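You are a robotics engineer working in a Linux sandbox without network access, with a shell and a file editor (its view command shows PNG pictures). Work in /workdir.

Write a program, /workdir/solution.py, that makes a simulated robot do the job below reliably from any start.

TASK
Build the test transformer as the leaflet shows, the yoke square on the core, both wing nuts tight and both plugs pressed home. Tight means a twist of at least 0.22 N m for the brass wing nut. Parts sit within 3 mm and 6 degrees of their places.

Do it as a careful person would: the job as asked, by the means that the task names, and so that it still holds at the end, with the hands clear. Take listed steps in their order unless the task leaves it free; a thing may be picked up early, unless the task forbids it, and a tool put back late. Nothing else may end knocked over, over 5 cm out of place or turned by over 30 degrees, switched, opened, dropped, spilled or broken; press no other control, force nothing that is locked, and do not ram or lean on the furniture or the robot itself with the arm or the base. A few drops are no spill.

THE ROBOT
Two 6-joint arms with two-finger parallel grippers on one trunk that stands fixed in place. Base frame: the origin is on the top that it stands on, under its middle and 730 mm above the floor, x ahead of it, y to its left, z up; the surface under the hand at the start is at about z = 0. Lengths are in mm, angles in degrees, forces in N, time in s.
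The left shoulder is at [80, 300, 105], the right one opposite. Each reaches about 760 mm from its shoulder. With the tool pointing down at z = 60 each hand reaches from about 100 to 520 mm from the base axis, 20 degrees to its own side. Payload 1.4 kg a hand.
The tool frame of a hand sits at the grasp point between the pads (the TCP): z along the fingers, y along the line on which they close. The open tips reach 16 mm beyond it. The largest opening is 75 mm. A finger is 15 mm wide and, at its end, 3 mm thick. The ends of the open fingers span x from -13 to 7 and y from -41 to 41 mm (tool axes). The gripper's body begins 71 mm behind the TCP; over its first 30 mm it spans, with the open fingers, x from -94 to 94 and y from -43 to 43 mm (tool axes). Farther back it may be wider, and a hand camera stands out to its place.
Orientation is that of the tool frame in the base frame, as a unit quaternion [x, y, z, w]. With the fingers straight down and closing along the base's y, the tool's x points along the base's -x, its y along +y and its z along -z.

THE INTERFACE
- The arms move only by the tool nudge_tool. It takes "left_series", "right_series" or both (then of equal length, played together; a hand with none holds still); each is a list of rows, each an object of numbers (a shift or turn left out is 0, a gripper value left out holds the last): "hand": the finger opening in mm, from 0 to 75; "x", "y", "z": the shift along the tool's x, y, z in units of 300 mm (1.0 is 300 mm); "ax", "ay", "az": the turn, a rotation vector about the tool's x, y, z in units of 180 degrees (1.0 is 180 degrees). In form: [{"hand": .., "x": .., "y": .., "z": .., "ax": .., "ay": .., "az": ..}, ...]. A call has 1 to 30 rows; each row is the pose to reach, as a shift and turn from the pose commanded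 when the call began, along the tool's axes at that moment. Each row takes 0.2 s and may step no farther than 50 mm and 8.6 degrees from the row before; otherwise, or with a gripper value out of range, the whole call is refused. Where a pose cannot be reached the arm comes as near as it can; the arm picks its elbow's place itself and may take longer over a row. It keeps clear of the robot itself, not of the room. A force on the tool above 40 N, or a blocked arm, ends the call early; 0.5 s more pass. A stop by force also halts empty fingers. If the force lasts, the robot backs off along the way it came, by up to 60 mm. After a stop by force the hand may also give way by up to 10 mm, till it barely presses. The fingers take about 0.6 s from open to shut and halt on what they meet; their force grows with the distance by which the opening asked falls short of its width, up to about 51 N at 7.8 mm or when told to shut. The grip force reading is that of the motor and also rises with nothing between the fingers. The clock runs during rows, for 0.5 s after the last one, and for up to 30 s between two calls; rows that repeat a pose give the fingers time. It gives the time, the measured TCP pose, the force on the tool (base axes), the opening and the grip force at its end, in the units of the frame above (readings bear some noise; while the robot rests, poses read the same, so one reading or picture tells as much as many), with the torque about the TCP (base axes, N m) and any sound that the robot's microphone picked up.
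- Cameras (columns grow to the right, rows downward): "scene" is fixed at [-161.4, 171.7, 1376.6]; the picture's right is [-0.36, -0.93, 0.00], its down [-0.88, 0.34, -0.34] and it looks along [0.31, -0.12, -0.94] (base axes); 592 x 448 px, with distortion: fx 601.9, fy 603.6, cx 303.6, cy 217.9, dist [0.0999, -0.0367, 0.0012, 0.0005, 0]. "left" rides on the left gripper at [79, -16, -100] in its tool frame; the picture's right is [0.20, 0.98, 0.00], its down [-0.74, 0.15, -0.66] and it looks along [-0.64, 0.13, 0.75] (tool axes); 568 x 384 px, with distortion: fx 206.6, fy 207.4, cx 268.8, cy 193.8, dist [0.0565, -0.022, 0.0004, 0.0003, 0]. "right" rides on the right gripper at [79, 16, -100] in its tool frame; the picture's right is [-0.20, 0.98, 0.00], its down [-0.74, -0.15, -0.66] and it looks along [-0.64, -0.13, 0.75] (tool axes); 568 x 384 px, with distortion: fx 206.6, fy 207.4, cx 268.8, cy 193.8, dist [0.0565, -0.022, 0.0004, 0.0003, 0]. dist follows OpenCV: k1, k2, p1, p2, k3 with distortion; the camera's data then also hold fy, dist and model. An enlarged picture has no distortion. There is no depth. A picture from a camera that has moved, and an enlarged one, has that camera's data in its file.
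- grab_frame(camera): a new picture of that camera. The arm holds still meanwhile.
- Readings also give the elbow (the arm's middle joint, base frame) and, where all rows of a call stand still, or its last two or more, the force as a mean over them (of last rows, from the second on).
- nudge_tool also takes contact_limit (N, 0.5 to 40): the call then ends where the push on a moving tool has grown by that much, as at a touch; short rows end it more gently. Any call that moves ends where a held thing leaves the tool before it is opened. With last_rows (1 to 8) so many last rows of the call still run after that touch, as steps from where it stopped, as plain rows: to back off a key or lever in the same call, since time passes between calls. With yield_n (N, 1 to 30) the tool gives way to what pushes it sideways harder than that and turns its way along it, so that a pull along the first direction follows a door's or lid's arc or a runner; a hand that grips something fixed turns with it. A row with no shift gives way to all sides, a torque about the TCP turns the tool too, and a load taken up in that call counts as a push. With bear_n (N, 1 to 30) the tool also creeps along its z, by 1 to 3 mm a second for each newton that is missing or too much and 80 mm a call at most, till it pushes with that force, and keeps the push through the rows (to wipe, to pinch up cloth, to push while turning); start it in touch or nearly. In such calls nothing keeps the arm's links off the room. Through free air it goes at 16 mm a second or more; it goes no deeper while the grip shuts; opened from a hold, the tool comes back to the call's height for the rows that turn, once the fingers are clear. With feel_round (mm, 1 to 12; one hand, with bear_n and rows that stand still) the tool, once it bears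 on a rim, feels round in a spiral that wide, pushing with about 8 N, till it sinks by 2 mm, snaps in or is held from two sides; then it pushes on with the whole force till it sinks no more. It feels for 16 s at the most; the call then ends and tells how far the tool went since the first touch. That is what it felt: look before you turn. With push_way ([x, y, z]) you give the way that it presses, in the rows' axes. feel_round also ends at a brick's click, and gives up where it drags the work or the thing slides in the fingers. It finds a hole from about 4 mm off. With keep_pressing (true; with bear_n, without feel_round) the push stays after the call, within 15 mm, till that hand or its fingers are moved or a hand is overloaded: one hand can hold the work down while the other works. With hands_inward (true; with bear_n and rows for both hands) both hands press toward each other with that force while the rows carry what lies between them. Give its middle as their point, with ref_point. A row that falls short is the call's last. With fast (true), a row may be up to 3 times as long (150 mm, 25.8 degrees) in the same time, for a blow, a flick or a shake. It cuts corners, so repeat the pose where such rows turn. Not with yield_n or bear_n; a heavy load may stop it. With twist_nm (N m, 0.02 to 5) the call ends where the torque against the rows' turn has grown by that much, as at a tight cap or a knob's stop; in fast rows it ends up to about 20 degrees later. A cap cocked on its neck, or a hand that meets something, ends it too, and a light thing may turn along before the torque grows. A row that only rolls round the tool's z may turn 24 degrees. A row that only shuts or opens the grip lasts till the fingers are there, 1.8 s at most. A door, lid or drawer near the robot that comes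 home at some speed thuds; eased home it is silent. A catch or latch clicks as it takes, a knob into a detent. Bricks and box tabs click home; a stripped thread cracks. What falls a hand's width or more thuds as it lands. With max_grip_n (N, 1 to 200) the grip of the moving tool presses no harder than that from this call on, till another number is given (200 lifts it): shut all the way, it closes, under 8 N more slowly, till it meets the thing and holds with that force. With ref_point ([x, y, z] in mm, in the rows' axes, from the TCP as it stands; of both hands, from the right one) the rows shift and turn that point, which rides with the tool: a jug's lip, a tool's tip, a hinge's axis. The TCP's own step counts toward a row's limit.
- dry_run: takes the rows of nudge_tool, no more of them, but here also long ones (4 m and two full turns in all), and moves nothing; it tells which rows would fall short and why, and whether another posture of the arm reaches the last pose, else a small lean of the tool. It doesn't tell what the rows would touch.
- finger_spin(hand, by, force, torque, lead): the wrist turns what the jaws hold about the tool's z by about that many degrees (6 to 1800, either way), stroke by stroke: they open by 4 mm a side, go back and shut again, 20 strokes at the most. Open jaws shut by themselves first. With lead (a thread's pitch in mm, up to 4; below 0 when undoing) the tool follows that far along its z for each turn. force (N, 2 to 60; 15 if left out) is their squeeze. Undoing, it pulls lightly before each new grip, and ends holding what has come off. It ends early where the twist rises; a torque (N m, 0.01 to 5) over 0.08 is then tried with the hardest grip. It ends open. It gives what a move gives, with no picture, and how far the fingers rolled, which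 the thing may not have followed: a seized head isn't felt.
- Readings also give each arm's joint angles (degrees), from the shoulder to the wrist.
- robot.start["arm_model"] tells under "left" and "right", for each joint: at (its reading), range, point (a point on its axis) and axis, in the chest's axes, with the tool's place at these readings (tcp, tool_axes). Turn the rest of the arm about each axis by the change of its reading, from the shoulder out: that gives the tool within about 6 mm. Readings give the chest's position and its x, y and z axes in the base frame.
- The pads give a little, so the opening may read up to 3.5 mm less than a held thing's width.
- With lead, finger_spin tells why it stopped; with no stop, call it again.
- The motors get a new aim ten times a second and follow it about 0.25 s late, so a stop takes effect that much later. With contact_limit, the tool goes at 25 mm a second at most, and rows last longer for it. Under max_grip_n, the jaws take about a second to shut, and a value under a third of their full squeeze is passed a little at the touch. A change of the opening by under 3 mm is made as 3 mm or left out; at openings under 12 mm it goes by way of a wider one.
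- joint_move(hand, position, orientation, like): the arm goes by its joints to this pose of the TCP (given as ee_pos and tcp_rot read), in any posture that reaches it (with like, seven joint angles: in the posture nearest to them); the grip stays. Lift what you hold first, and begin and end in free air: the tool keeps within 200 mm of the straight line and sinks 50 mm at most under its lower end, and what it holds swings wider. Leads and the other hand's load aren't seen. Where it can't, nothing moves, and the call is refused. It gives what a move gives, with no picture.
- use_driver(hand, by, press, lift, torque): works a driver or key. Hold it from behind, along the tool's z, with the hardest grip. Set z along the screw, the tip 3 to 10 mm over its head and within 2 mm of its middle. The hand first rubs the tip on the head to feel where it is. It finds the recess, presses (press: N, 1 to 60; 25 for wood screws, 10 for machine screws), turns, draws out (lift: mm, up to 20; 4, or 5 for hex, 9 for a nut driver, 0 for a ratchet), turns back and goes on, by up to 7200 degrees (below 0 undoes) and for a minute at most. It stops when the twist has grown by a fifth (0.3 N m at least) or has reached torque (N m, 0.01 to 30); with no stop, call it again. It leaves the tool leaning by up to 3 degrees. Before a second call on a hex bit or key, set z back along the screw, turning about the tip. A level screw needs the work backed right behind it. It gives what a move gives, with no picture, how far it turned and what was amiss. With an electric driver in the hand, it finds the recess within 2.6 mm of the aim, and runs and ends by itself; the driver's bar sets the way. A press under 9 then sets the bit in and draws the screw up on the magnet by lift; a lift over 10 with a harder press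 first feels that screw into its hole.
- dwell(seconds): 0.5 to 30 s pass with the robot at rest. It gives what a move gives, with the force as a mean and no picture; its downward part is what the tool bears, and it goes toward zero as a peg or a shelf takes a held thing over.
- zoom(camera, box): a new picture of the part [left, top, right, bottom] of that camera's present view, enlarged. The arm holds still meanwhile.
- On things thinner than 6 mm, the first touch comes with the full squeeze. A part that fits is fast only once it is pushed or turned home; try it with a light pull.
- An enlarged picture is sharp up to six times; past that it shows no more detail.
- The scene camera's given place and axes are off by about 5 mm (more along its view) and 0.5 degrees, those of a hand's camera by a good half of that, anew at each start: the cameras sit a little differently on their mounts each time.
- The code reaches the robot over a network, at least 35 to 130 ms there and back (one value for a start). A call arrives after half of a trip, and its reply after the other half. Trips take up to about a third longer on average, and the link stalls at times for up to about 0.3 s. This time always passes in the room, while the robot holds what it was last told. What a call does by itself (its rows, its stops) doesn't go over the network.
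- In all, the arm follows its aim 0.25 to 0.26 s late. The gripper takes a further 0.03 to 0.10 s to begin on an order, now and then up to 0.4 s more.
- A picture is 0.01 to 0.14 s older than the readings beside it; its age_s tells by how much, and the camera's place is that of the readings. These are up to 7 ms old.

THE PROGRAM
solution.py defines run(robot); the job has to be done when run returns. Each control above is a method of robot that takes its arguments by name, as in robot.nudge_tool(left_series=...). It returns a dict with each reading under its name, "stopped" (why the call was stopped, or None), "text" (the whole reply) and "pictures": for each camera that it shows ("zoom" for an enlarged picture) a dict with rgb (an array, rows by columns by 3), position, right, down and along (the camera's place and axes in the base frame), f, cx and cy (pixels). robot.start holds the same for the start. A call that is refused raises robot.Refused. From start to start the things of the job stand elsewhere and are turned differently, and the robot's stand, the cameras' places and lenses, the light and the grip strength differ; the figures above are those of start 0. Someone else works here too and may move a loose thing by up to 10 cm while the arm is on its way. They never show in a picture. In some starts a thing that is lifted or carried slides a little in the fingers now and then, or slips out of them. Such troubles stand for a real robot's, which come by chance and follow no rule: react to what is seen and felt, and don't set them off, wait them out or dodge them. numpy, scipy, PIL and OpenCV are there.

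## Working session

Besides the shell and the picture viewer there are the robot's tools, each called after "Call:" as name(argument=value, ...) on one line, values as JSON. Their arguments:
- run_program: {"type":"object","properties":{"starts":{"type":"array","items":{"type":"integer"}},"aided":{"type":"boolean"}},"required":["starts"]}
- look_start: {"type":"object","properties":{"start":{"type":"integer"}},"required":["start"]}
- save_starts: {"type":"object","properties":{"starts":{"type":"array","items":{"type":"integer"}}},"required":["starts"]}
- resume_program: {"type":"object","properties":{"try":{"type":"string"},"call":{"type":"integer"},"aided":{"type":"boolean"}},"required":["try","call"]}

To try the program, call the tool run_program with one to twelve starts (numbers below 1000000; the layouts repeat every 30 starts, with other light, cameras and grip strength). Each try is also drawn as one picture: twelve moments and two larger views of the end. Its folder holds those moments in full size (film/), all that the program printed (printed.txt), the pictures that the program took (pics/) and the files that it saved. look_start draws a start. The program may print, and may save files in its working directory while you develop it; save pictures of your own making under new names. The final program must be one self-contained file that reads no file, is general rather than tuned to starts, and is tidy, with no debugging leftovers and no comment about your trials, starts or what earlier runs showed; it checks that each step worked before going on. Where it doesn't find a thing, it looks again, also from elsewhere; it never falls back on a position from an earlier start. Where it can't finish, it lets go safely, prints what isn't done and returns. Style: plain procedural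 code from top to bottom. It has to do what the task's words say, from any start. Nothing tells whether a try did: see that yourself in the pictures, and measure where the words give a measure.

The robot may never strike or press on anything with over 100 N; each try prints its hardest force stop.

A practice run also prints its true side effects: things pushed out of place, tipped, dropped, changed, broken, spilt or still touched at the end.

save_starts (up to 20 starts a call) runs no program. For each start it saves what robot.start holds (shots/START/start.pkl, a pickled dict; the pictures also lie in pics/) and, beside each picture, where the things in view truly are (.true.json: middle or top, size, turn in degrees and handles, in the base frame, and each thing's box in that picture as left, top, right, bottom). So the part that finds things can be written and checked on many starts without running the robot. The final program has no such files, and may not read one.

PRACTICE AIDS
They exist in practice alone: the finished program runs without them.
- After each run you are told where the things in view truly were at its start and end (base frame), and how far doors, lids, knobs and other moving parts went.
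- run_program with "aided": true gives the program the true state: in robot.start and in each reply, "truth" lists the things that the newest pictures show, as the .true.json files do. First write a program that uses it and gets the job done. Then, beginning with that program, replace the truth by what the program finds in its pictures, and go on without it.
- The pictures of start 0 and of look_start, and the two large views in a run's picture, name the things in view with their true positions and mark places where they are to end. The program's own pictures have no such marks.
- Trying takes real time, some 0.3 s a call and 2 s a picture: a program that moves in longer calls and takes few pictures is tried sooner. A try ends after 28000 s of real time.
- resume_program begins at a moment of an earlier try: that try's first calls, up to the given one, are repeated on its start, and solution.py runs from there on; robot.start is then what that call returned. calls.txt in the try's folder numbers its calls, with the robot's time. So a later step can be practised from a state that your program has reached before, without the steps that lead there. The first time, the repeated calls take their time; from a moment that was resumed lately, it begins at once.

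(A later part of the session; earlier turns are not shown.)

```bash
cd /workdir; cat src/70_grips.py src/75_handle.py src/80_nuts.py
```

```text
# ---------------------------------------------------------------- choosing a grip

ALONG_X, ALONG_Y, ALONG_Z = turn("z", 90), EYE, turn("x", 90)
COIL_SITES = ([(shift(x, 0, z) @ ALONG_Y, 56, (x != 0) * 8 + (z < 9) * 8) for x in (0, -16, 16) for z in (48.75, 1.25)]
              + [(shift(x, y, 25) @ ALONG_Z, 50, 8) for x, y in ((0, 20), (0, -20), (18, 0), (0, 0))])
# Where the pads may meet a part: (a frame whose y is the line on which they close, the width there, a cost).
SITES = {"spacer": [(shift(0, 0, 6) @ way, 48, 0) for way in (ALONG_X, ALONG_Y)],
         "red coil": COIL_SITES, "blue coil": COIL_SITES,
         "plate": [(shift(0, y, 4.5) @ ALONG_X, 48, abs(y) / 4) for y in (0, -20, 20)],
         "yoke": [(shift(0, 0, 17) @ ALONG_X, 26, 0)],
         "bar": [(shift(0, 0, 6) @ ALONG_X, 22, 0)],
         "nut": [(shift(0, 0, 14), 34, 0)] + [(turn("z", -19.5 * s) @ shift(3 * s, 0, 13.5), 33, 2) for s in (1, -1)],
         "bridging plug": [(shift(0, 0, 15), 32, 0), (shift(0, 0, 17) @ ALONG_X, 13, 3)],
         "lamp plug": [(shift(0, 0, 10), 32, 0), (shift(0, 0, 11) @ ALONG_X, 13, 3)]}
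# The points of a pad (x, z) that may come to lie on a site; the farther from its edges, the better.
PAD = [(-2, 0), (-1, 4), (0, 7)] + [(x, z) for z in (9, 10, 11, 12, 13) for x in (-3, 0, 3)]
ROOMY, NARROW = 13, 6  # by how much the fingers open beyond a part's width


@lru_cache(maxsize=None)
def grips(kind):
    """All grips on a kind of part: the tool's poses in its frame, the widths and the costs."""
    rows = [(site @ turn("y", angle) @ turn("z", flip) @ shift(-x, 0, -z), width, cost + (z / 6.5) ** 2 + abs(x) / 6)
            for site, width, cost in SITES[kind] for angle in range(0, 360, 5) for flip in (0, 180) for x, z in PAD]
    return tuple(np.array(column) for column in zip(*rows))


def strain(side, tools, rises):
    """What it costs an arm to have the tool at these poses and above them; infinite where it can't."""
    spare = np.min([leeway(joints_for(side, shift(0, 0, rise) @ tools)) for rise in rises], axis=0)
    tilt = np.degrees(np.arccos(np.clip(-tools[..., 2, 2], -1, 1)))
    return np.where((spare > 2.5) & (tilt < 80), 0.5 * np.maximum(9 - spare, 0) + (tilt / 35) ** 2, np.inf)


def crowding(side, tools, openings, things, rises):
    """What it costs to have the hand this near to things, here and on its way up; infinite where it touches."""
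    costs = np.zeros(len(tools))
    for opening in np.unique(openings):
        own, balls = openings == opening, hand_balls(side, min(opening, 75))
        least = np.min([gaps(balls, shift(0, 0, rise) @ tools[own], things[1:], 6) for rise in rises], axis=0)
        free = (least > 0.2) & (gaps(balls, tools[own], things[:1], 1) > -0.3)
        costs[own] = np.where(free, 5 * (1 - least / 6) ** 2, np.inf)
    return costs


def above_mat(tools, widths):
    tips = np.array([(x, s, z) for x, z in ((6, 16), (-5, 16), (-75, -45), (97, -107)) for s in (-1, 1)], float)
    heights = tools[..., 2, [0, 2]] @ tips[:, [0, 2]].T + tools[..., 2, 3:]
    return heights.min(-1) - np.abs(tools[..., 2, 1]) * (widths / 2 + 8) > MAT - 0.3


def cheapest(costs, more):
    """The index with the least cost once a further cost is added, which is only worked out where it matters."""
    order = np.argsort(costs)[:np.isfinite(costs).sum()]
    best, least = None, np.inf
    for first in range(0, min(len(order), 6000), 150):
        some = order[first:first + 150]
        if costs[some[0]] >= least:
            break
        totals = costs[some] + more(some)
        if totals.min() < least:
            best, least = some[totals.argmin()], totals.min()
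    return best, least


def things_around(side, name):
    """The obstacles for planning: the other arm will make way."""
    things = obstacles(side, [name])
    return things[:1] + things[3:]


def choose_grip(side, name, start, goals, entry, extra=None):
    """The best grip for taking a part from a pose to one of the goals: (cost, side, tool in the part, width, goal)."""
    part = S["parts"][name]
    tools, widths, costs = grips(part["kind"])
    itself = (part["shape"], inv(start))
    over_mat = abs(start[1, 3] - stand_pose()[1, 3]) < 425
    costs = costs + np.where(above_mat(start @ tools, widths) | (not over_mat), strain(side, start @ tools, (0, 60)), np.inf)
    tools, widths, costs = (column[np.isfinite(costs)] for column in (tools, widths, costs))
    ends = goals[:, None] @ tools
    costs = np.where(above_mat(ends, widths), costs + strain(side, ends, (0, entry + 25)), np.inf)
    overlook = ends[..., 2, :3] @ (S[side]["mount"][:3, 3] - (0, 0, 10))
    costs += np.where(overlook > 45, np.maximum(75 - overlook, 0) / 6, np.inf)
    if extra is not None:
        costs = costs + extra(side, goals, ends)
    things = things_around(side, name)

    def more(some):
        goal, grip = np.unravel_index(some, costs.shape)
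        taking = crowding(side, start @ tools[grip], widths[grip] + NARROW, things, (0, 12, 30))
        taking += crowding(side, start @ tools[grip], widths[grip] + 14, things[:1] + [itself], (0, 12))
        return taking + crowding(side, ends[goal, grip], widths[grip] + NARROW, things, np.arange(0, entry + 20, 14))

    best, cost = cheapest(costs.ravel(), more)
    if best is None:
        return np.inf, side, None, None, None
    goal, grip = np.unravel_index(best, costs.shape)
    far_side = (start[1, 3] + goals[goal][1, 3] - 2 * stand_pose()[1, 3]) * (-1 if side == "left" else 1)
    return cost + 4 * (far_side > 0), side, tools[grip], widths[grip], goals[goal]


def free_spots(name, count=2):
    """Places on the mat where a part can be put down and taken anew, with room for the hand."""
    part, things = S["parts"][name], things_around("left", name)[1:]
    places = np.array([stand_pose() @ shift(x, y, 25) for x in range(-90, 111, 25) for y in range(-385, 386, 35)])
    room = gaps(np.zeros((1, 4)), places, things, 170) - np.ptp(part["shape"]["corners"], axis=0).max() / 2
    span = np.min([norm(places[:, :2, 3] - SHOULDER[side][:2, 3]) for side in SIDES], axis=0)
    costs = np.maximum(70 - room, 0) + 0.2 * np.abs(span - 290) + 0.08 * norm(places[:, :2, 3] - part["pose"][:2, 3])
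    spots = []
    for k in np.argsort(costs):
        if room[k] > 15 and len(spots) < count and all(norm(places[k, :2, 3] - spot) > 70 for spot in spots):
            spots.append(places[k, :2, 3])
    return spots


def plan(name, goals, entry, extra=None):
    """The next move that brings a part toward one of its goals, and whether it ends there.

    Where no grip suits both ends, the part is first put down elsewhere, turned or stood up.
    """
    part = S["parts"][name]
    direct = min((choose_grip(side, name, part["pose"], goals, entry, extra) for side in SIDES), key=lambda move: move[0])
    if direct[0] < 22:
        return direct[1:], True
    ways = [rest for rest, _ in rests(part["kind"]) if rest[2, 3] < MAT + 0.1 or part["kind"] not in ("plate", "bar")]
    ways = ways[:1] if "plug" in name else ways
    best, least = (direct[1:], True), direct[0]
    for spot in free_spots(name):
        side = "left" if spot[1] > stand_pose()[1, 3] else "right"
        stops = np.array([shift(*spot) @ turn("z", angle) @ shift(*-apply(rest, part["shape"]["corners"].mean(0))[:2]) @ rest
                          for rest in ways for angle in range(0, 360, 30)])
        onward = np.array([min(choose_grip(s, name, stop, goals, entry, extra)[0] for s in SIDES) for stop in stops])
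        if np.isfinite(onward).any():
            nearness = [min(apart(stop, good)[1] for good in stops[np.isfinite(onward)]) for stop in stops]
            onward = np.minimum(onward, 60 + np.array(nearness) / 3)
            move = choose_grip(side, name, part["pose"], stops, 0, lambda *_: onward[:, None])
            if move[0] < least:
                best, least = (move[1:], False), move[0]
        if least < 60:
            break
    return best if np.isfinite(least) else (None, False)


# ---------------------------------------------------------------- taking and leaving parts

def park(side):
    return np.abs(S[side]["joints"] - PARKED[side]).max() < 3 or travel(side, PARKED[side])


def tips_height(tool):
    return apply(tool, [(6, 0, 16), (-5, 0, 16)])[:, 2].min()


def room_to_open(side, name, tool, width):
    """How wide the fingers may open round a part without touching its neighbours."""
    things = things_around(side, name)[1:]
    for opening in range(min(width + ROOMY, 75), width + NARROW, -2):
        balls = hand_balls(side, opening)
        if min(gap(balls, shift(0, 0, rise) @ tool, things) for rise in (0, 12, 30)) > (opening - width) / 2 - 2:
            return opening
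    return width + NARROW


def rise(side, height, opening=None):
    """Lifts the tool straight up by that much, or as far as the arm allows."""
    tool = tool_at(side)
    heights = [h for h in np.arange(height, 0, -4.0) if leeway(joints_for(side, shift(0, 0, h) @ tool)) > 0.5]
    return glide(side, shift(0, 0, heights[0]) @ tool, 14, opening) if heights else "out of reach"


def holding(side):
    """Whether the fingers are as far apart as the held part is wide."""
    arm = S[side]
    return bool(arm["holds"]) and -5 < arm["width"] - arm["held width"] < 3


def held_pose(side):
    return tool_at(side) @ S[side]["grip"]


def let_go(side, pose):
    """Takes the load off the arm, opens the fingers a little, and notes the part at this pose."""
    arm = S[side]
    name, arm["holds"] = arm["holds"], None
    play(side, [arm["joints"]])
    open_to(side, room_to_open(side, name, tool_at(side), arm["held width"]), 2)
    S["parts"][name]["pose"] = pose


def pick(side, name, grip, width):
    """Takes a part up with this grip, after a look from above and one from near. Tells whether it is held."""
    arm, part = S[side], S["parts"][name]
    planned, opening = part["pose"], room_to_open(side, name, part["pose"] @ grip, width)
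    top = apply(planned, part["shape"]["corners"])[:, 2].max() - tips_height(planned @ grip)
    if not (park(other_side(side)) and travel(side, joints_for(side, shift(0, 0, min(60, top + 45)) @ planned @ grip), opening)):
        return False
    for unsure, height in ((5.0, top + 5), (2.0, 0)):
        if not see_part(side, name, unsure) and height:
            part["pose"] = None
            return False
        distance, angle = apart(planned @ grip, part["pose"] @ grip)
        if distance > 14 or angle > 14:
            return False
        if glide(side, shift(0, 0, height) @ part["pose"] @ grip, 10 if height else 6):
            rise(side, 40)
            return False
    print("   at part", to_six(inv(part["pose"] @ grip) @ tool_at(side)), (tool_at(side) - part["pose"] @ grip)[2, 3].round(1))
    arm.update({"holds": name, "held width": width, "grip": inv(tool_at(side)) @ part["pose"]})
    arm["grip"] = shift(0, (inv(grip) - arm["grip"])[1, 3]) @ arm["grip"]
    open_to(side, 0, 4)
    print("   closed", name, arm["width"], "of", width)
    if not holding(side):
        let_go(side, part["pose"])
        rise(side, 50)
        return False
    part["pose"] = None
    rise(side, 45)
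    return holding(side) and see_held(side)


def carry_to(side, pose):
    """Carries the held part to this pose in free air."""
    return travel(side, joints_for(side, pose @ inv(S[side]["grip"]))) and holding(side) and see_held(side)


def bear_down(side, pose, forces, within=0.8):
    """Lowers the held part to this pose, pressing with one force after the other till it is there."""
    arm = S[side]
    tool, point = pose @ inv(arm["grip"]), arm["grip"][:3, 3]
    path = line(side, tool_at(side), tool, 9)
    for force in forces:
        force += WEIGHTS.get(arm["holds"], 0)
        if play(side, path + [path[-1]], loads=[downward(0)] * len(path) + [downward(force)], point=point):
            break
        print("   borne", force, (held_pose(side) - pose)[:3, 3])
        if (held_pose(side) - pose)[2, 3] < within:
            break
        path = path[-1:]
    return (held_pose(side) - pose)[2, 3]


def put_down(side, pose):
    """Sets the held part on the mat, to take it anew."""
    if not carry_to(side, shift(0, 0, 22) @ pose):
        return False
    bear_down(side, pose, [1.0])
    let_go(side, pose)
    rise(side, 60)
    return True


def compare(side, eye, base, seat):
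    """Sees the held part and the base that it goes on in one picture.

    Gives the seat's pose as the holding arm reckons it, or None if either of them doesn't show.
    """
    arm, name = S[side], S[side]["holds"]
    shape, below = S["parts"][name]["shape"], S["parts"][base]
    margin = 14 if S["parts"][name]["kind"] in SMALL else 30
    picture = frame_part(eye, shape, shift(0, 0, -margin / 2) @ held_pose(side), margin)
    back, held = inv(camera_of(picture)), held_pose(side)
    doubt = grip_doubt(side, 1.0) + (eye != side) * spread(2, 2, 2, 0.7, 0.7, 0.7)
    upper = match(shape, back @ held, picture, screens_for(picture, [name, base]), doubt, 0.7)
    note("compare " + name, upper)
    if upper["met"] < 0.55 or upper["worth"] < 0.35:
        return None
    if eye == side:
        arm["grip"] = arm["mount"] @ upper["pose"]
    doubt = 2 * sight_doubt(eye, picture["joints"], below["pose"]) + (base != "stand") * spread(0.6, 0.6, 0.4, 0.4, 0.4, 1.5)
    screens = screens_for(picture, [name, base]) + [(shape, upper["pose"], 0.7)]
    lower = match(below["shape"], back @ below["pose"], picture, screens, doubt, 0.55)
    note("compare " + base, lower)
    print("      base seen off", to_six(inv(below["pose"] @ seat) @ inv(back) @ lower["pose"] @ seat))
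    if lower["met"] < 0.6 or lower["count"] < 20:
        return None
    return held_pose(side) @ inv(upper["pose"]) @ lower["pose"] @ seat


def thread_on(side, eye, base, seat, entry, dip):
    """Dabs with the held part till it has dipped below the entry, the height at which it could catch.

    Each miss is seen and made up for in the next dab. Gives the seat's pose once the part is in line.
    """
    arm, offset, random = S[side], np.zeros(6), np.random.default_rng(int(S["time"]))
    for attempt in range(24):
        place = compare(side, eye, base, seat) if holding(side) else None
        if place is None:
            return None
        miss = miss_of(held_pose(side), place)
        print("   dab", attempt, "miss", miss, "entry", entry)
        if attempt and miss[2] < entry - dip and norm(miss[:2]) < (3.0 if entry else 1.3):
            return place
        if attempt:
            offset = np.clip(offset - 0.6 * miss * (1, 1, 0, 1, 1, 1), -3, 3)
        stray = np.r_[random.normal(0, min(0.08 * attempt, 0.9), 2), 0, 0, 0, 0]
        tool = moved(place, offset + stray) @ inv(arm["grip"])
        lifted = shift(0, 0, max(entry + 5 - miss[2], 0)) @ tool_at(side)
        over, down = shift(0, 0, entry + 4) @ tool, shift(0, 0, entry - 6) @ tool
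        path = line(side, tool_at(side), lifted, 9)[-1:] + line(side, lifted, over, 6) + line(side, over, down, 4)
        if play(side, path):
            return None
    return None


# ---------------------------------------------------------------- the wing nuts

NUT_CLEAR, NUT_GRIP = 52, 31.5  # the openings for passing round the wings and for a light grip on them


def bare_tool(side, tips, opening, headings, offsets):
    """The most upright pose with the middle of the fingertips at this point that has room to be shifted by the offsets."""
    outward = bearing(tips - SHOULDER[side][:3, 3])
    tools = np.array([shift(*tips) @ turn("z", outward + aside) @ turn("y", -tilt) @ turn("z", heading - outward - aside)
                      @ DOWN @ shift(0, 0, -15) for heading in headings for tilt in range(0, 50, 2) for aside in (-20, 0, 20)])
    costs = np.max([strain(side, shift(*offset) @ tools, (0,)) for offset in offsets], axis=0)
    costs += np.degrees(np.arccos(np.clip(-tools[:, 2, 2], -1, 1))) / 2 + np.abs(np.nan_to_num(joints_for(side, tools))[:, 5]) / 100
    return tools[costs.argmin()] if np.isfinite(costs.min()) else None


def see_nut(side, name, unsure=4.0):
    """Looks at a nut on its stud from where the hand is. Notes its height and how its wings stand."""
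    part, stand = S["parts"][name], SHAPES["stand"]
    shape, (_, y, z) = part["shape"], part["seat"][:3, 3]
    picture = enlarge(side, around(apply(inv(camera_at(side)) @ stand_pose(), (0, y, z)), 38))
    back, screens = inv(camera_of(picture)), screens_for(picture, [name])
    depths, grid = depth_map(picture, screens), np.mgrid[-1:2, -1:2, -3:4].reshape(3, -1).T * (1.5, 1.5, unsure / 2)
    found = []
    for angle in HALF:
        poses = back @ scatter(stand_pose() @ shift(0, y, z) @ turn("z", angle), np.c_[grid, 0 * grid])
        like = likeness(shape, poses, picture, depths)[0]
        found.append((like.max(), poses[like.argmax()]))
    found.sort(key=lambda guess: -guess[0])
    fit = max((match(shape, pose, picture, screens, spread(1, 1, 1.5, 2, 2, 7), 0.75, depths) for _, pose in found[:3]),
              key=lambda fit: fit["worth"])
    note("nut on stud", fit)
    seen = inv(back @ stand_pose()) @ fit["pose"]
    print("   nut at", seen[:3, 3], "axis", seen[:3, 2], "yaw %.0f" % bearing(seen[:2, 0]))
    if fit["worth"] < 0.5:
        return None
    part["seat"] = shift(0, y, seen[2, 3]) @ turn("z", bearing(seen[:2, 0]))
    part["pose"] = stand_pose() @ part["seat"]
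    return stand_pose() @ seen


def wing_grip(side, nut, roll):
    """The most upright tool pose at this roll that has the wings' tips of a nut between the pads."""
    outward = bearing(nut[:3, 3] - SHOULDER[side][:3, 3])
    tilts = np.array([turn("z", outward) @ turn("y", -tilt) @ turn("z", roll) @ DOWN for tilt in range(41)])
    tools = shift(*nut[:3, 3] + (0, 0, 13.5)) @ tilts @ shift(1, 0, -10)
    return tools[np.argmax(leeway(joints_for(side, shift(0, 0, 4) @ tools)) > 2)]


def wing_roll(side, nut, low):
    """The roll, from low to half a turn above it, at which the fingers close along the wings."""
    return low + (bearing(nut[:2, 0]) - bearing(nut[:3, 3] - SHOULDER[side][:3, 3]) - low) % 180


def rolling(side, nut, first, last):
    """Joint angles that roll the hand round a nut."""
    rolls = np.linspace(first, last, int(abs(last - first) / 20) + 2)
    return [joints_for(side, wing_grip(side, nut, roll)) for roll in rolls]


def stroke(side, nut, roll):
    """Turns a nut by up to half a turn in a light grip, which slips once it is tight, and rolls back.

    Gives the roll at which the hand ends.
    """
    last = max(roll - 184, -94)
    way_in = joints_for(side, wing_grip(side, nut, roll))
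    turning, back = rolling(side, nut, roll, last), rolling(side, nut, last, last + 184)
    path = [way_in] * 3 + turning + [turning[-1]] * 2 + back + [back[-1]]
    gripping = len(turning) + 3
    openings = [NUT_CLEAR] + [NUT_GRIP] * gripping + [NUT_CLEAR] * (len(path) - gripping - 1)
    loads = [np.array([0, 0, -1.0, 0, 0, -0.05]) * (3 <= k < gripping) for k in range(len(path))]
    play(side, path, openings, loads, fast=True)
    return last + 184


def tighten(side, nut, roll, twist=0.55):
    """Twists a nut in the hardest grip till it yields no more. Tells whether it withstood the twist."""
    arm = S[side]
    play(side, [joints_for(side, wing_grip(side, nut, roll))] * 5, [NUT_CLEAR] * 2 + [0] * 3)
    first, turned, firm = tool_at(side), 0.0, False
    axis = shift(*apply(first, (-1, 0, 10)))
    while 28 < arm["width"] < 38 and not firm and turned > -25:
        joints = joints_for(side, axis @ turn("z", turned) @ inv(axis) @ first)
        if play(side, [joints] * 2, loads=[np.array([0, 0, 0, 0, 0, -twist])] * 2, point=(-1, 0, 10)):
            break
        before, turned = turned, miss_of(tool_at(side), first)[5]
        firm = before - turned < 0.5
        note("twist", twist, "turned %.2f" % turned, arm["moment"], arm["width"])
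    play(side, [arm["joints"]] * 3, [0, NUT_CLEAR, NUT_CLEAR])
    return firm
```

```bash
cd /workdir; cat w/logger.py w/e4.py w/e6.py w/rp.py w/show.py w/t8.py w/t12.py w/lint.py; ls runs
```

```text
# ---- development logging
import pickle, time, types, traceback, builtins, io
LOG = []
NOTES = []
def print(*a, **k):
    f = io.StringIO(); builtins.print(*a, file=f, end=''); NOTES.append('%4d ' % len(LOG) + f.getvalue())
def logged(robot):
    out = types.SimpleNamespace(start=robot.start, Refused=robot.Refused)
    def wrap_(name):
        def f(**k):
            t = time.time(); c = time.process_time()
            r = getattr(robot, name)(**k)
            LOG.append(dict(name=name, args=k, reply={a: b for a, b in r.items() if a != 'pictures'},
                            pics={c: {a: b for a, b in p.items() if a != 'rgb'} for c, p in r.get('pictures', {}).items()},
                            real=time.time() - t, cpu=c, aim={s: S[s].get('aim') for s in SIDES if s in S}))
            if 'heard' in r.get('text', ''): print('HEARD', r['text'][r['text'].index('heard'):][:40].split('\n')[0])
            return r
        return f
    for n in ('nudge_tool', 'zoom', 'grab_frame', 'dwell', 'joint_move', 'dry_run', 'finger_spin'):
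        setattr(out, n, wrap_(n))
    return out
def snap(tag):
    st = {k: v for k, v in S.items() if k != 'robot'}
    st['parts'] = {n: {k: v for k, v in p.items() if k != 'shape'} for n, p in S['parts'].items()}
    pickle.dump(st, open('state_%d.pkl' % len(LOG), 'wb')); print('SNAP', tag, 't', S['time'])
def save_log():
    pickle.dump(LOG, open('log.pkl', 'wb')); open('notes.txt', 'w').write('\n'.join(NOTES) + '\n')
np.set_printoptions(precision=2, suppress=True, linewidth=170)
def run(robot):
    begin(logged(robot))
    try:
        assert spot_stand()
        print(S['errors'][36:])
        P=[]
        for side in SIDES:
            s=1 if side=='left' else -1
            S['headroom']=185
            assert calibrate_arm(side)
            S['headroom']=95
            P+=survey(side,[(-50,130*s),(95,130*s),(95,270*s),(95,390*s),(-50,390*s),(-50,270*s)])
            park(side)
        for name in KINDS:
            if name!='stand' and 'rack' not in name: search(name,P)
        Q=lambda k:[turn('z',a) for a in range(0,360,k)]
        sp=sorted(['first spacer','second spacer'],key=lambda n:-S['parts'][n]['pose'][1,3])
        for name,seat,k,entry in[(sp[0],shift(0,42,54),90,66),(sp[1],shift(0,-42,54),90,66),('red coil',shift(0,42,62),360,58),('blue coil',shift(0,-42,62),360,58),('plate',shift(0,0,112),180,8),('yoke',shift(0,0,120),180,0),('bar',shift(0,0,146),180,22)]:
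            for it in range(4):
                if S['parts'][name]['pose'] is None: print('lost',name);return
                m,final=plan(name,np.array([stand_pose()@seat@q for q in Q(k)]),entry)
                side,g,w,goal=m;print('PLAN',name,side,final,'tilt %.0f'%np.degrees(np.arccos(-(goal@g)[2,2])),'call',len(LOG))
                if not pick(side,name,g,w):
                    if S[side]['holds']: return
                    continue
                if final:
                    if not lower_onto(side,name,inv(stand_pose())@goal,entry): return
                    break
                if not put_down(side,goal): return
            else: return
    except Exception: traceback.print_exc(file=__import__('sys').stdout)
    finally:
        save_log();pickle.dump({k:v for k,v in S.items() if k!='robot'},open('state.pkl','wb'))
Q=lambda k:[turn('z',a) for a in range(0,360,k)]
def take(name,goals,entry):
    for it in range(5):
        if S['parts'][name]['pose'] is None: print('lost',name);return None
        m,final=plan(name,goals,entry)
        side,g,w,goal=m;print('PLAN',name,side,final,'tilt %.0f'%np.degrees(np.arccos(-(goal@g)[2,2])),w,'call',len(LOG))
        if not pick(side,name,g,w): continue
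        if final: return side,goal
        put_down(side,goal)
def nut_test(variant):
    P=S['parts'];N=[n for n in('first nut','second nut') if P[n]['pose'] is not None]
    name=sorted(N,key=lambda n:P[n]['pose'][2,2])[0 if variant==3 else -1]
    side,goal=take(name,np.array([stand_pose()@shift(0,-90,166)@q for q in Q(30)]),2);arm=S[side]
    seat=inv(stand_pose())@goal@shift(0,0,-12)
    assert carry_to(side,shift(0,0,14)@goal);see_stand(side,(0,-60,110),110);snap('over stud')
    place=thread_on(side,side,'stand',seat,14,3);z=bear_down(side,shift(0,0,6)@place,[1.5,3]);print('down',z)
    h=shift(0,0,6+z)@place;let_go(side,h);P[name]['seat']=inv(stand_pose())@h;rise(side,30);snap('released')
    roll=wing_roll(side,h,-70);print('roll',roll)
    assert travel(side,joints_for(side,shift(0,0,26)@wing_grip(side,h,roll) if leeway(joints_for(side,shift(0,0,26)@wing_grip(side,h,roll)))>0 else wing_grip(side,shift(0,0,26)@h,roll)),NUT_CLEAR)
    still=0;at=None
    for k in range(40):
        nut=see_nut(side,name)
        if nut is None: return
        roll=wing_roll(side,nut,-70);print('roll %.1f'%roll,'hand',miss_of(tool_at(side),wing_grip(side,nut,roll)),'tilt %.0f'%np.degrees(np.arccos(-tool_at(side)[2,2])))
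        if k and abs(wrap(roll-expect,180))>25: break
        if at is None: glide(side,wing_grip(side,nut,roll))
        else: play(side,rolling(side,nut,at,roll),fast=True) if abs(at-roll)>15 else None
        at=stroke(side,nut,roll);expect=at-4
    snap('down')
    for tw in(.3,.55,.8,1.1,1.5):
        play(side,rolling(side,nut,at,roll),fast=True)
        print('firm',tighten(side,nut,roll,tw));at=roll
        nut=see_nut(side,name);roll=wing_roll(side,nut,-70);print('roll %.1f'%roll)
    rise(side,30)
def plug_test(variant):
    P=S['parts'];cn,y=('blue coil',-42)
    side,goal=take(cn,np.array([stand_pose()@shift(0,y,54)]),66);seat=shift(0,y,54)
    assert carry_to(side,shift(0,0,78)@goal);see_stand(side,(0,y/2,90),115)
    place=thread_on(side,side,'stand',seat,66,2.5);bear_down(side,place,[1.5,4,8]);let_go(side,place);P[cn]['seat']=seat;rise(side,80);snap('coil on')
    name=('bridging plug','lamp plug')[variant%2]
    side,goal=take(name,np.array([P[cn]['pose']@shift(-36.1,0,58)@q for q in Q(180)]),8);arm=S[side]
    seat=inv(P[cn]['pose'])@goal@shift(0,0,-8)
    assert carry_to(side,shift(0,0,20)@goal);see_stand(side,(0,y/2,90),115);snap('over sockets')
    place=thread_on(side,side,cn,seat,15,1.2)
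    def look(tag):
        z=(held_pose(side)-place)[2,3];p=compare(side,side,cn,seat);print(tag,'z read %.2f'%z,'seen',None if p is None else miss_of(held_pose(side),p),'F',arm['force'],'')
    pt=arm['grip'][:3,3];f0=2
    for f in (3,5,8,11,14,18,22,26,30,35)[:10 if variant<2 else 2]:
        z=miss_of(held_pose(side),place)[2]
        st=play(side,[joints_for(side,shift(0,0,z)@place@inv(arm['grip']))]*3,loads=[downward((f+f0)/2),downward(f),downward(f)],point=pt);f0=f;look('press %d'%f)
        if st: break
    h=shift(0,0,miss_of(held_pose(side),place)[2])@place
    play(side,[arm['joints']]*2,loads=[downward(f0/2),downward(0)],point=pt);look('relaxed');let_go(side,h);P[name]['seat']=inv(stand_pose())@h;rise(side,45);snap('released')
    see_part(side,name,2.);print('plug',miss_of(P[name]['pose'],place));h=shift(0,0,miss_of(P[name]['pose'],place)[2])@place
    hgt=26 if 'bridg' in name else 18;c=apply(h,(0,0,hgt));out=bearing(c-SHOULDER[side][:3,3])
    tool=bare_tool(side,c,16,[0,180],[(0,0,0),(0,0,25)]);print('press tilt %.0f'%np.degrees(np.arccos(-tool[2,2])),joints_for(side,tool))
    travel(side,joints_for(side,shift(0,0,30)@tool),17);see_part(side,name,2.);print('plug',miss_of(P[name]['pose'],place))
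    glide(side,tool,8);f0=0
    for f in (3,8,14,20,26,32,37,42,47):
        z=(tool_at(side)-tool)[2,3]
        st=play(side,[joints_for(side,shift(0,0,z)@tool)]*3,loads=[downward((f+f0)/2),downward(f),downward(f)],point=(0,0,15));f0=f;print('push',f,miss_of(tool_at(side),tool),arm['force'],'heard' in LOG[-1]['reply']['text'])
        if st: break
    play(side,[arm['joints']]*2,loads=[downward(f0/2*(not st)),downward(0)],point=(0,0,15));rise(side,30);see_part(side,name,2.);print('plug',miss_of(P[name]['pose'],place))
def run(robot):
    begin(logged(robot))
    try:
        assert spot_stand()
        key=tuple(np.round((S['errors'][36:38]-(345,0))/50).astype(int));print(key)
        side='right';S['headroom']=185
        assert calibrate_arm(side)
        S['headroom']=95;s=-1
        P=survey(side,[(-50,130*s),(95,130*s),(95,270*s),(95,390*s),(-50,390*s),(-50,270*s)])
        park('left')
        for name in ('blue coil','holder','second spacer','lamp plug','bridging plug','first nut','second nut'): search(name,P)
        G=globals();cg=choose_grip
        G['choose_grip']=lambda sd,*a:cg(sd,*a) if sd=='right' else (np.inf,sd,None,None,None)
        S['parts']['plate']['pose']=stand_pose()@shift(-65,335,22)
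        snap('surveyed')
        up=[p['pose'] for n,p in S['parts'].items() if 'nut' in n and p['pose'] is not None]
        lamp=S['parts']['lamp plug']['pose']
        if key==(0,0): nut_test(0 if lamp is not None and lamp[1,3]>-200 else 1)
        elif key==(0,-2): nut_test(2)
        elif key==(-1,-1): nut_test(2)
        elif key==(0,1): plug_test(0)
        else: plug_test(3 if lamp is not None and lamp[0,3]>450 else 1)
    except Exception: print(traceback.format_exc())
    finally:
        snap('end');save_log()
import sys; sys.path.insert(0,'/workdir/w')
import dev
from dev import *
import types
def state(run,call):
    """the latest snapshot at or before call"""
    ks=sorted(int(f.split('_')[-1][:-4]) for f in glob.glob(f'/workdir/runs/{run}/state_*.pkl'));k=max(x for x in ks if x<=call)
    S.clear();S.update(pickle.load(open(f'/workdir/runs/{run}/state_{k}.pkl','rb')))
    for p in S['parts'].values(): p['shape']=SHAPES[p['kind']]
    return k
_L={}
def log(run):
    if run not in _L: _L[run]=pickle.load(open(f'/workdir/runs/{run}/log.pkl','rb'))
    return _L[run]
def shot(run,call):
    L=log(run);Z=[i+1 for i,e in enumerate(L) if e['name']=='zoom'];k=next(k for k,z in enumerate(Z) if z>=call);call=Z[k]
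    f=sorted(glob.glob(f'/workdir/runs/{run}/pics/*zoom.png'))[k];s=dict(L[call-1]['pics']['zoom'],rgb=np.array(Image.open(f).convert('RGB')))
    last=[e['reply'] for e in L[:call] if 'left_ee_pos' in e['reply']]
    if last and 'left' in S: note_readings(last[-1])
    return s,L[call-1]['args']['camera']
def feed(run,call):
    """the next zoom gives this picture"""
    s,side=shot(run,call);S['robot']=types.SimpleNamespace(zoom=lambda **k:dict(pictures=dict(zoom=s)));return s,side
FITS=[]
_match=dev.match
def spy(shape,pose,picture,screens,*a,**k):
    f=_match(shape,pose,picture,screens,*a,**k);FITS.append((shape,f,picture,screens,pose));return f
dev.match=spy
def draw(fits,s,scale=1):
    im=cv2.resize(s['rgb'],None,fx=scale,fy=scale,interpolation=cv2.INTER_CUBIC).copy()
    for shape,f,pic,screens,_ in fits:
        e=seen_edges(shape,f['pose'],pic,screens,gap=4,most=3000)
        if not len(e): continue
        px,n=project_edges(e,f['pose'],pic);pl,cl=find_steps(pic,px,n,2)
        for u,o in zip(px,np.abs(pl).min(1)<1): cv2.circle(im,tuple(((u+.5)*scale*8-4).astype(int)),7,(0,255,0) if o else (255,0,255),-1,cv2.LINE_AA,3)
    return im
import sys,glob,pickle
from PIL import Image,ImageDraw
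cols=int(sys.argv[1]);ims=[]
for a in sys.argv[2:]:
    if not a.lstrip('-').isdigit():
        run='runs/'+a;L=pickle.load(open(run+'/log.pkl','rb'));fs=sorted(glob.glob(run+'/pics/*zoom.png'));Z=[i+1 for i,e in enumerate(L) if e['name']=='zoom'];name=a;continue
    i=int(a);k=i if i<0 else next(k for k,z in enumerate(Z) if z>=i)
    w=1278//cols;h=w*384//568
    im=Image.open(fs[k]).convert('RGB').resize((w,h));ImageDraw.Draw(im).text((3,3),name+' '+str(Z[k]),fill=(255,0,255));ims.append(im)
S=Image.new('RGB',(w*cols,h*((len(ims)+cols-1)//cols)))
for k,im in enumerate(ims): S.paste(im,(k%cols*w,k//cols*h))
S.save('/workdir/w/a.png')
import sys; sys.path.insert(0,'/workdir/w')
import dev
from dev import *
import types,time
KIND={'fibre spacer':'spacer','red coil':'red coil','blue coil':'blue coil','insulating plate':'plate','iron yoke':'yoke','clamp bar':'bar','brass wing nut':'nut','bridging plug':'bridging plug','lamp plug':'lamp plug'}
def world(n):
    begin(types.SimpleNamespace(start=start_of(n%30)));S['errors'][36:38]=offset(n)+(345,0);S['parts']['stand'].update(seat=EYE,pose=stand_pose());P=S['parts']
    for s in SIDES: S[s]['joints']=S[s]['aim']=PARKED[s]
    P['holder']['pose']=shift(*(offset(n)+(370,-335)),10);P['plate rack']['pose']=shift(*(offset(n)+(280,335)),10);P['bar rack']['pose']=shift(*(offset(n)+(455,270)),10)
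    for t in sorted(truth(n),key=lambda t:-t['centre'][1]):
        if t['name'] not in KIND: continue
        kind=KIND[t['name']];name=[k for k in KINDS if KINDS[k]==kind and P[k]['pose'] is None][0];sh=SHAPES[kind]
        R=turn('z',t['yaw']+90)@(turn('y',t['tilt'])@turn('z',19.5*(kind=='nut')*(-1)**(n%2)) if t['tilt']>45 else EYE)
        pose=shift(*t['centre'])@R@shift(*-sh['corners'].mean(0));r=at_rest(kind,pose);P[name]['pose']=pose if r is None else r
def tl(T): return '%+.0f/%.0f'%(np.degrees(np.arccos(-T[2,2]))*np.sign(-T[2,0]),bearing(-T[:2,0]))
if __name__=='__main__':
  for n in map(int,sys.argv[1:]):
    world(n);P=S['parts'];line='';t0=time.time()
    Q=lambda k:[turn('z',a) for a in range(0,360,k)]
    for name,seat,k,entry in[('first spacer',shift(0,42,54),90,66),('second spacer',shift(0,-42,54),90,66),('red coil',shift(0,42,62),360,58),('blue coil',shift(0,-42,62),360,58),('plate',shift(0,0,112),180,8),('yoke',shift(0,0,120),180,0),('bar',shift(0,0,146),180,22),('first nut',shift(0,90,166),30,2),('second nut',shift(0,-90,166),30,2),('bridging plug',shift(-36.1,42,120),180,8),('lamp plug',shift(-36.1,-42,120),180,8)]:
        goals=np.array([stand_pose()@seat@q for q in Q(k)]);line+=' | '+name.split()[-1 if 'first' in name or 'second' in name else 0][:3]
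        for it in range(4*(P[name]['pose'] is not None)):
            m,final=plan(name,goals,entry)
            if m is None: line+=' NONE';break
            side,g,w,goal=m;line+=' %s %s>%s'%(side[0],tl(P[name]['pose']@g),tl(goal@g));P[name]['pose']=goal
            if final: break
        P[name]['pose']=goals[0]
    print(n,'%.0fs'%(time.time()-t0),line,flush=True)
from t8 import *
def built(n,upto):
    world(n);P=S['parts']
    for name,seat in[('first spacer',shift(0,42,54)),('second spacer',shift(0,-42,54)),('red coil',shift(0,42,62)),('blue coil',shift(0,-42,62)),('plate',shift(0,0,112)),('yoke',shift(0,0,120)),('bar',shift(0,0,146)),('first nut',shift(0,90,154)),('second nut',shift(0,-90,154)),('bridging plug',shift(-36.1,42,112))][:upto]:
        P[name].update(seat=seat,pose=stand_pose()@seat)
if __name__=='__main__':
  for n in(0,12,3,2):
    built(n,9);P=S['parts'];print(n,offset(n))
    for name,y in(('bridging plug',42),('lamp plug',-42)):
        P['bridging plug']['pose']=P['lamp plug']['pose']=None
        goals=np.array([stand_pose()@shift(-36.1,y,120)@turn('z',a) for a in(0,180)])
        rest=rests(P[name]['kind'])[0][0]
        for spot in((-80,-170),(0,-200),(80,-170),(120,-260),(-60,-280)):
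            line=''
            for a in range(0,360,30):
                st=stand_pose()@shift(*spot)@turn('z',a)@rest
                m=min((choose_grip(s,name,st,goals,8) for s in SIDES),key=lambda m:m[0])
                line+=' %9s'%('-' if m[2] is None else '%.0f%s%d/%d'%(m[0],m[1][0],m[3],np.degrees(np.arccos(-(m[4]@m[2])[2,2]))))
            print(name[:4],'%10s'%str(spot),line)
import ast,sys,builtins,dis,types,collections
src=open('/workdir/solution.py').read();code=compile(src,'s','exec');G={};exec(code,G)
used=collections.Counter()
def walk(c,where):
    for i in dis.get_instructions(c):
        if i.opname in('LOAD_GLOBAL','LOAD_NAME'):
            used[i.argval]+=1
            if i.argval not in G and not hasattr(builtins,i.argval): print('undefined',i.argval,'in',where)
    for k in c.co_consts:
        if isinstance(k,types.CodeType): walk(k,k.co_name if where=='top' else where)
walk(code,'top')
print('unused:',[n for n in G if not used[n] and not n.startswith('__') and n!='run'])
defs=collections.Counter(n.name for n in ast.parse(src).body if isinstance(n,ast.FunctionDef));print('twice:',[n for n,k in defs.items() if k>1])
002_start1
004_start0
005_start0
006_start0
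007_start0
007_start5
007_start9
008_start1
008_start10
008_start12
008_start13
008_start17
008_start2
008_start20
008_start24
008_start3
008_start4
008_start6
008_start7
009_start0
009_start2
009_start7
010_start0
010_start2
010_start22
010_start5
010_start6
010_start8
011_start0
011_start2
011_start22
011_start5
011_start6
```

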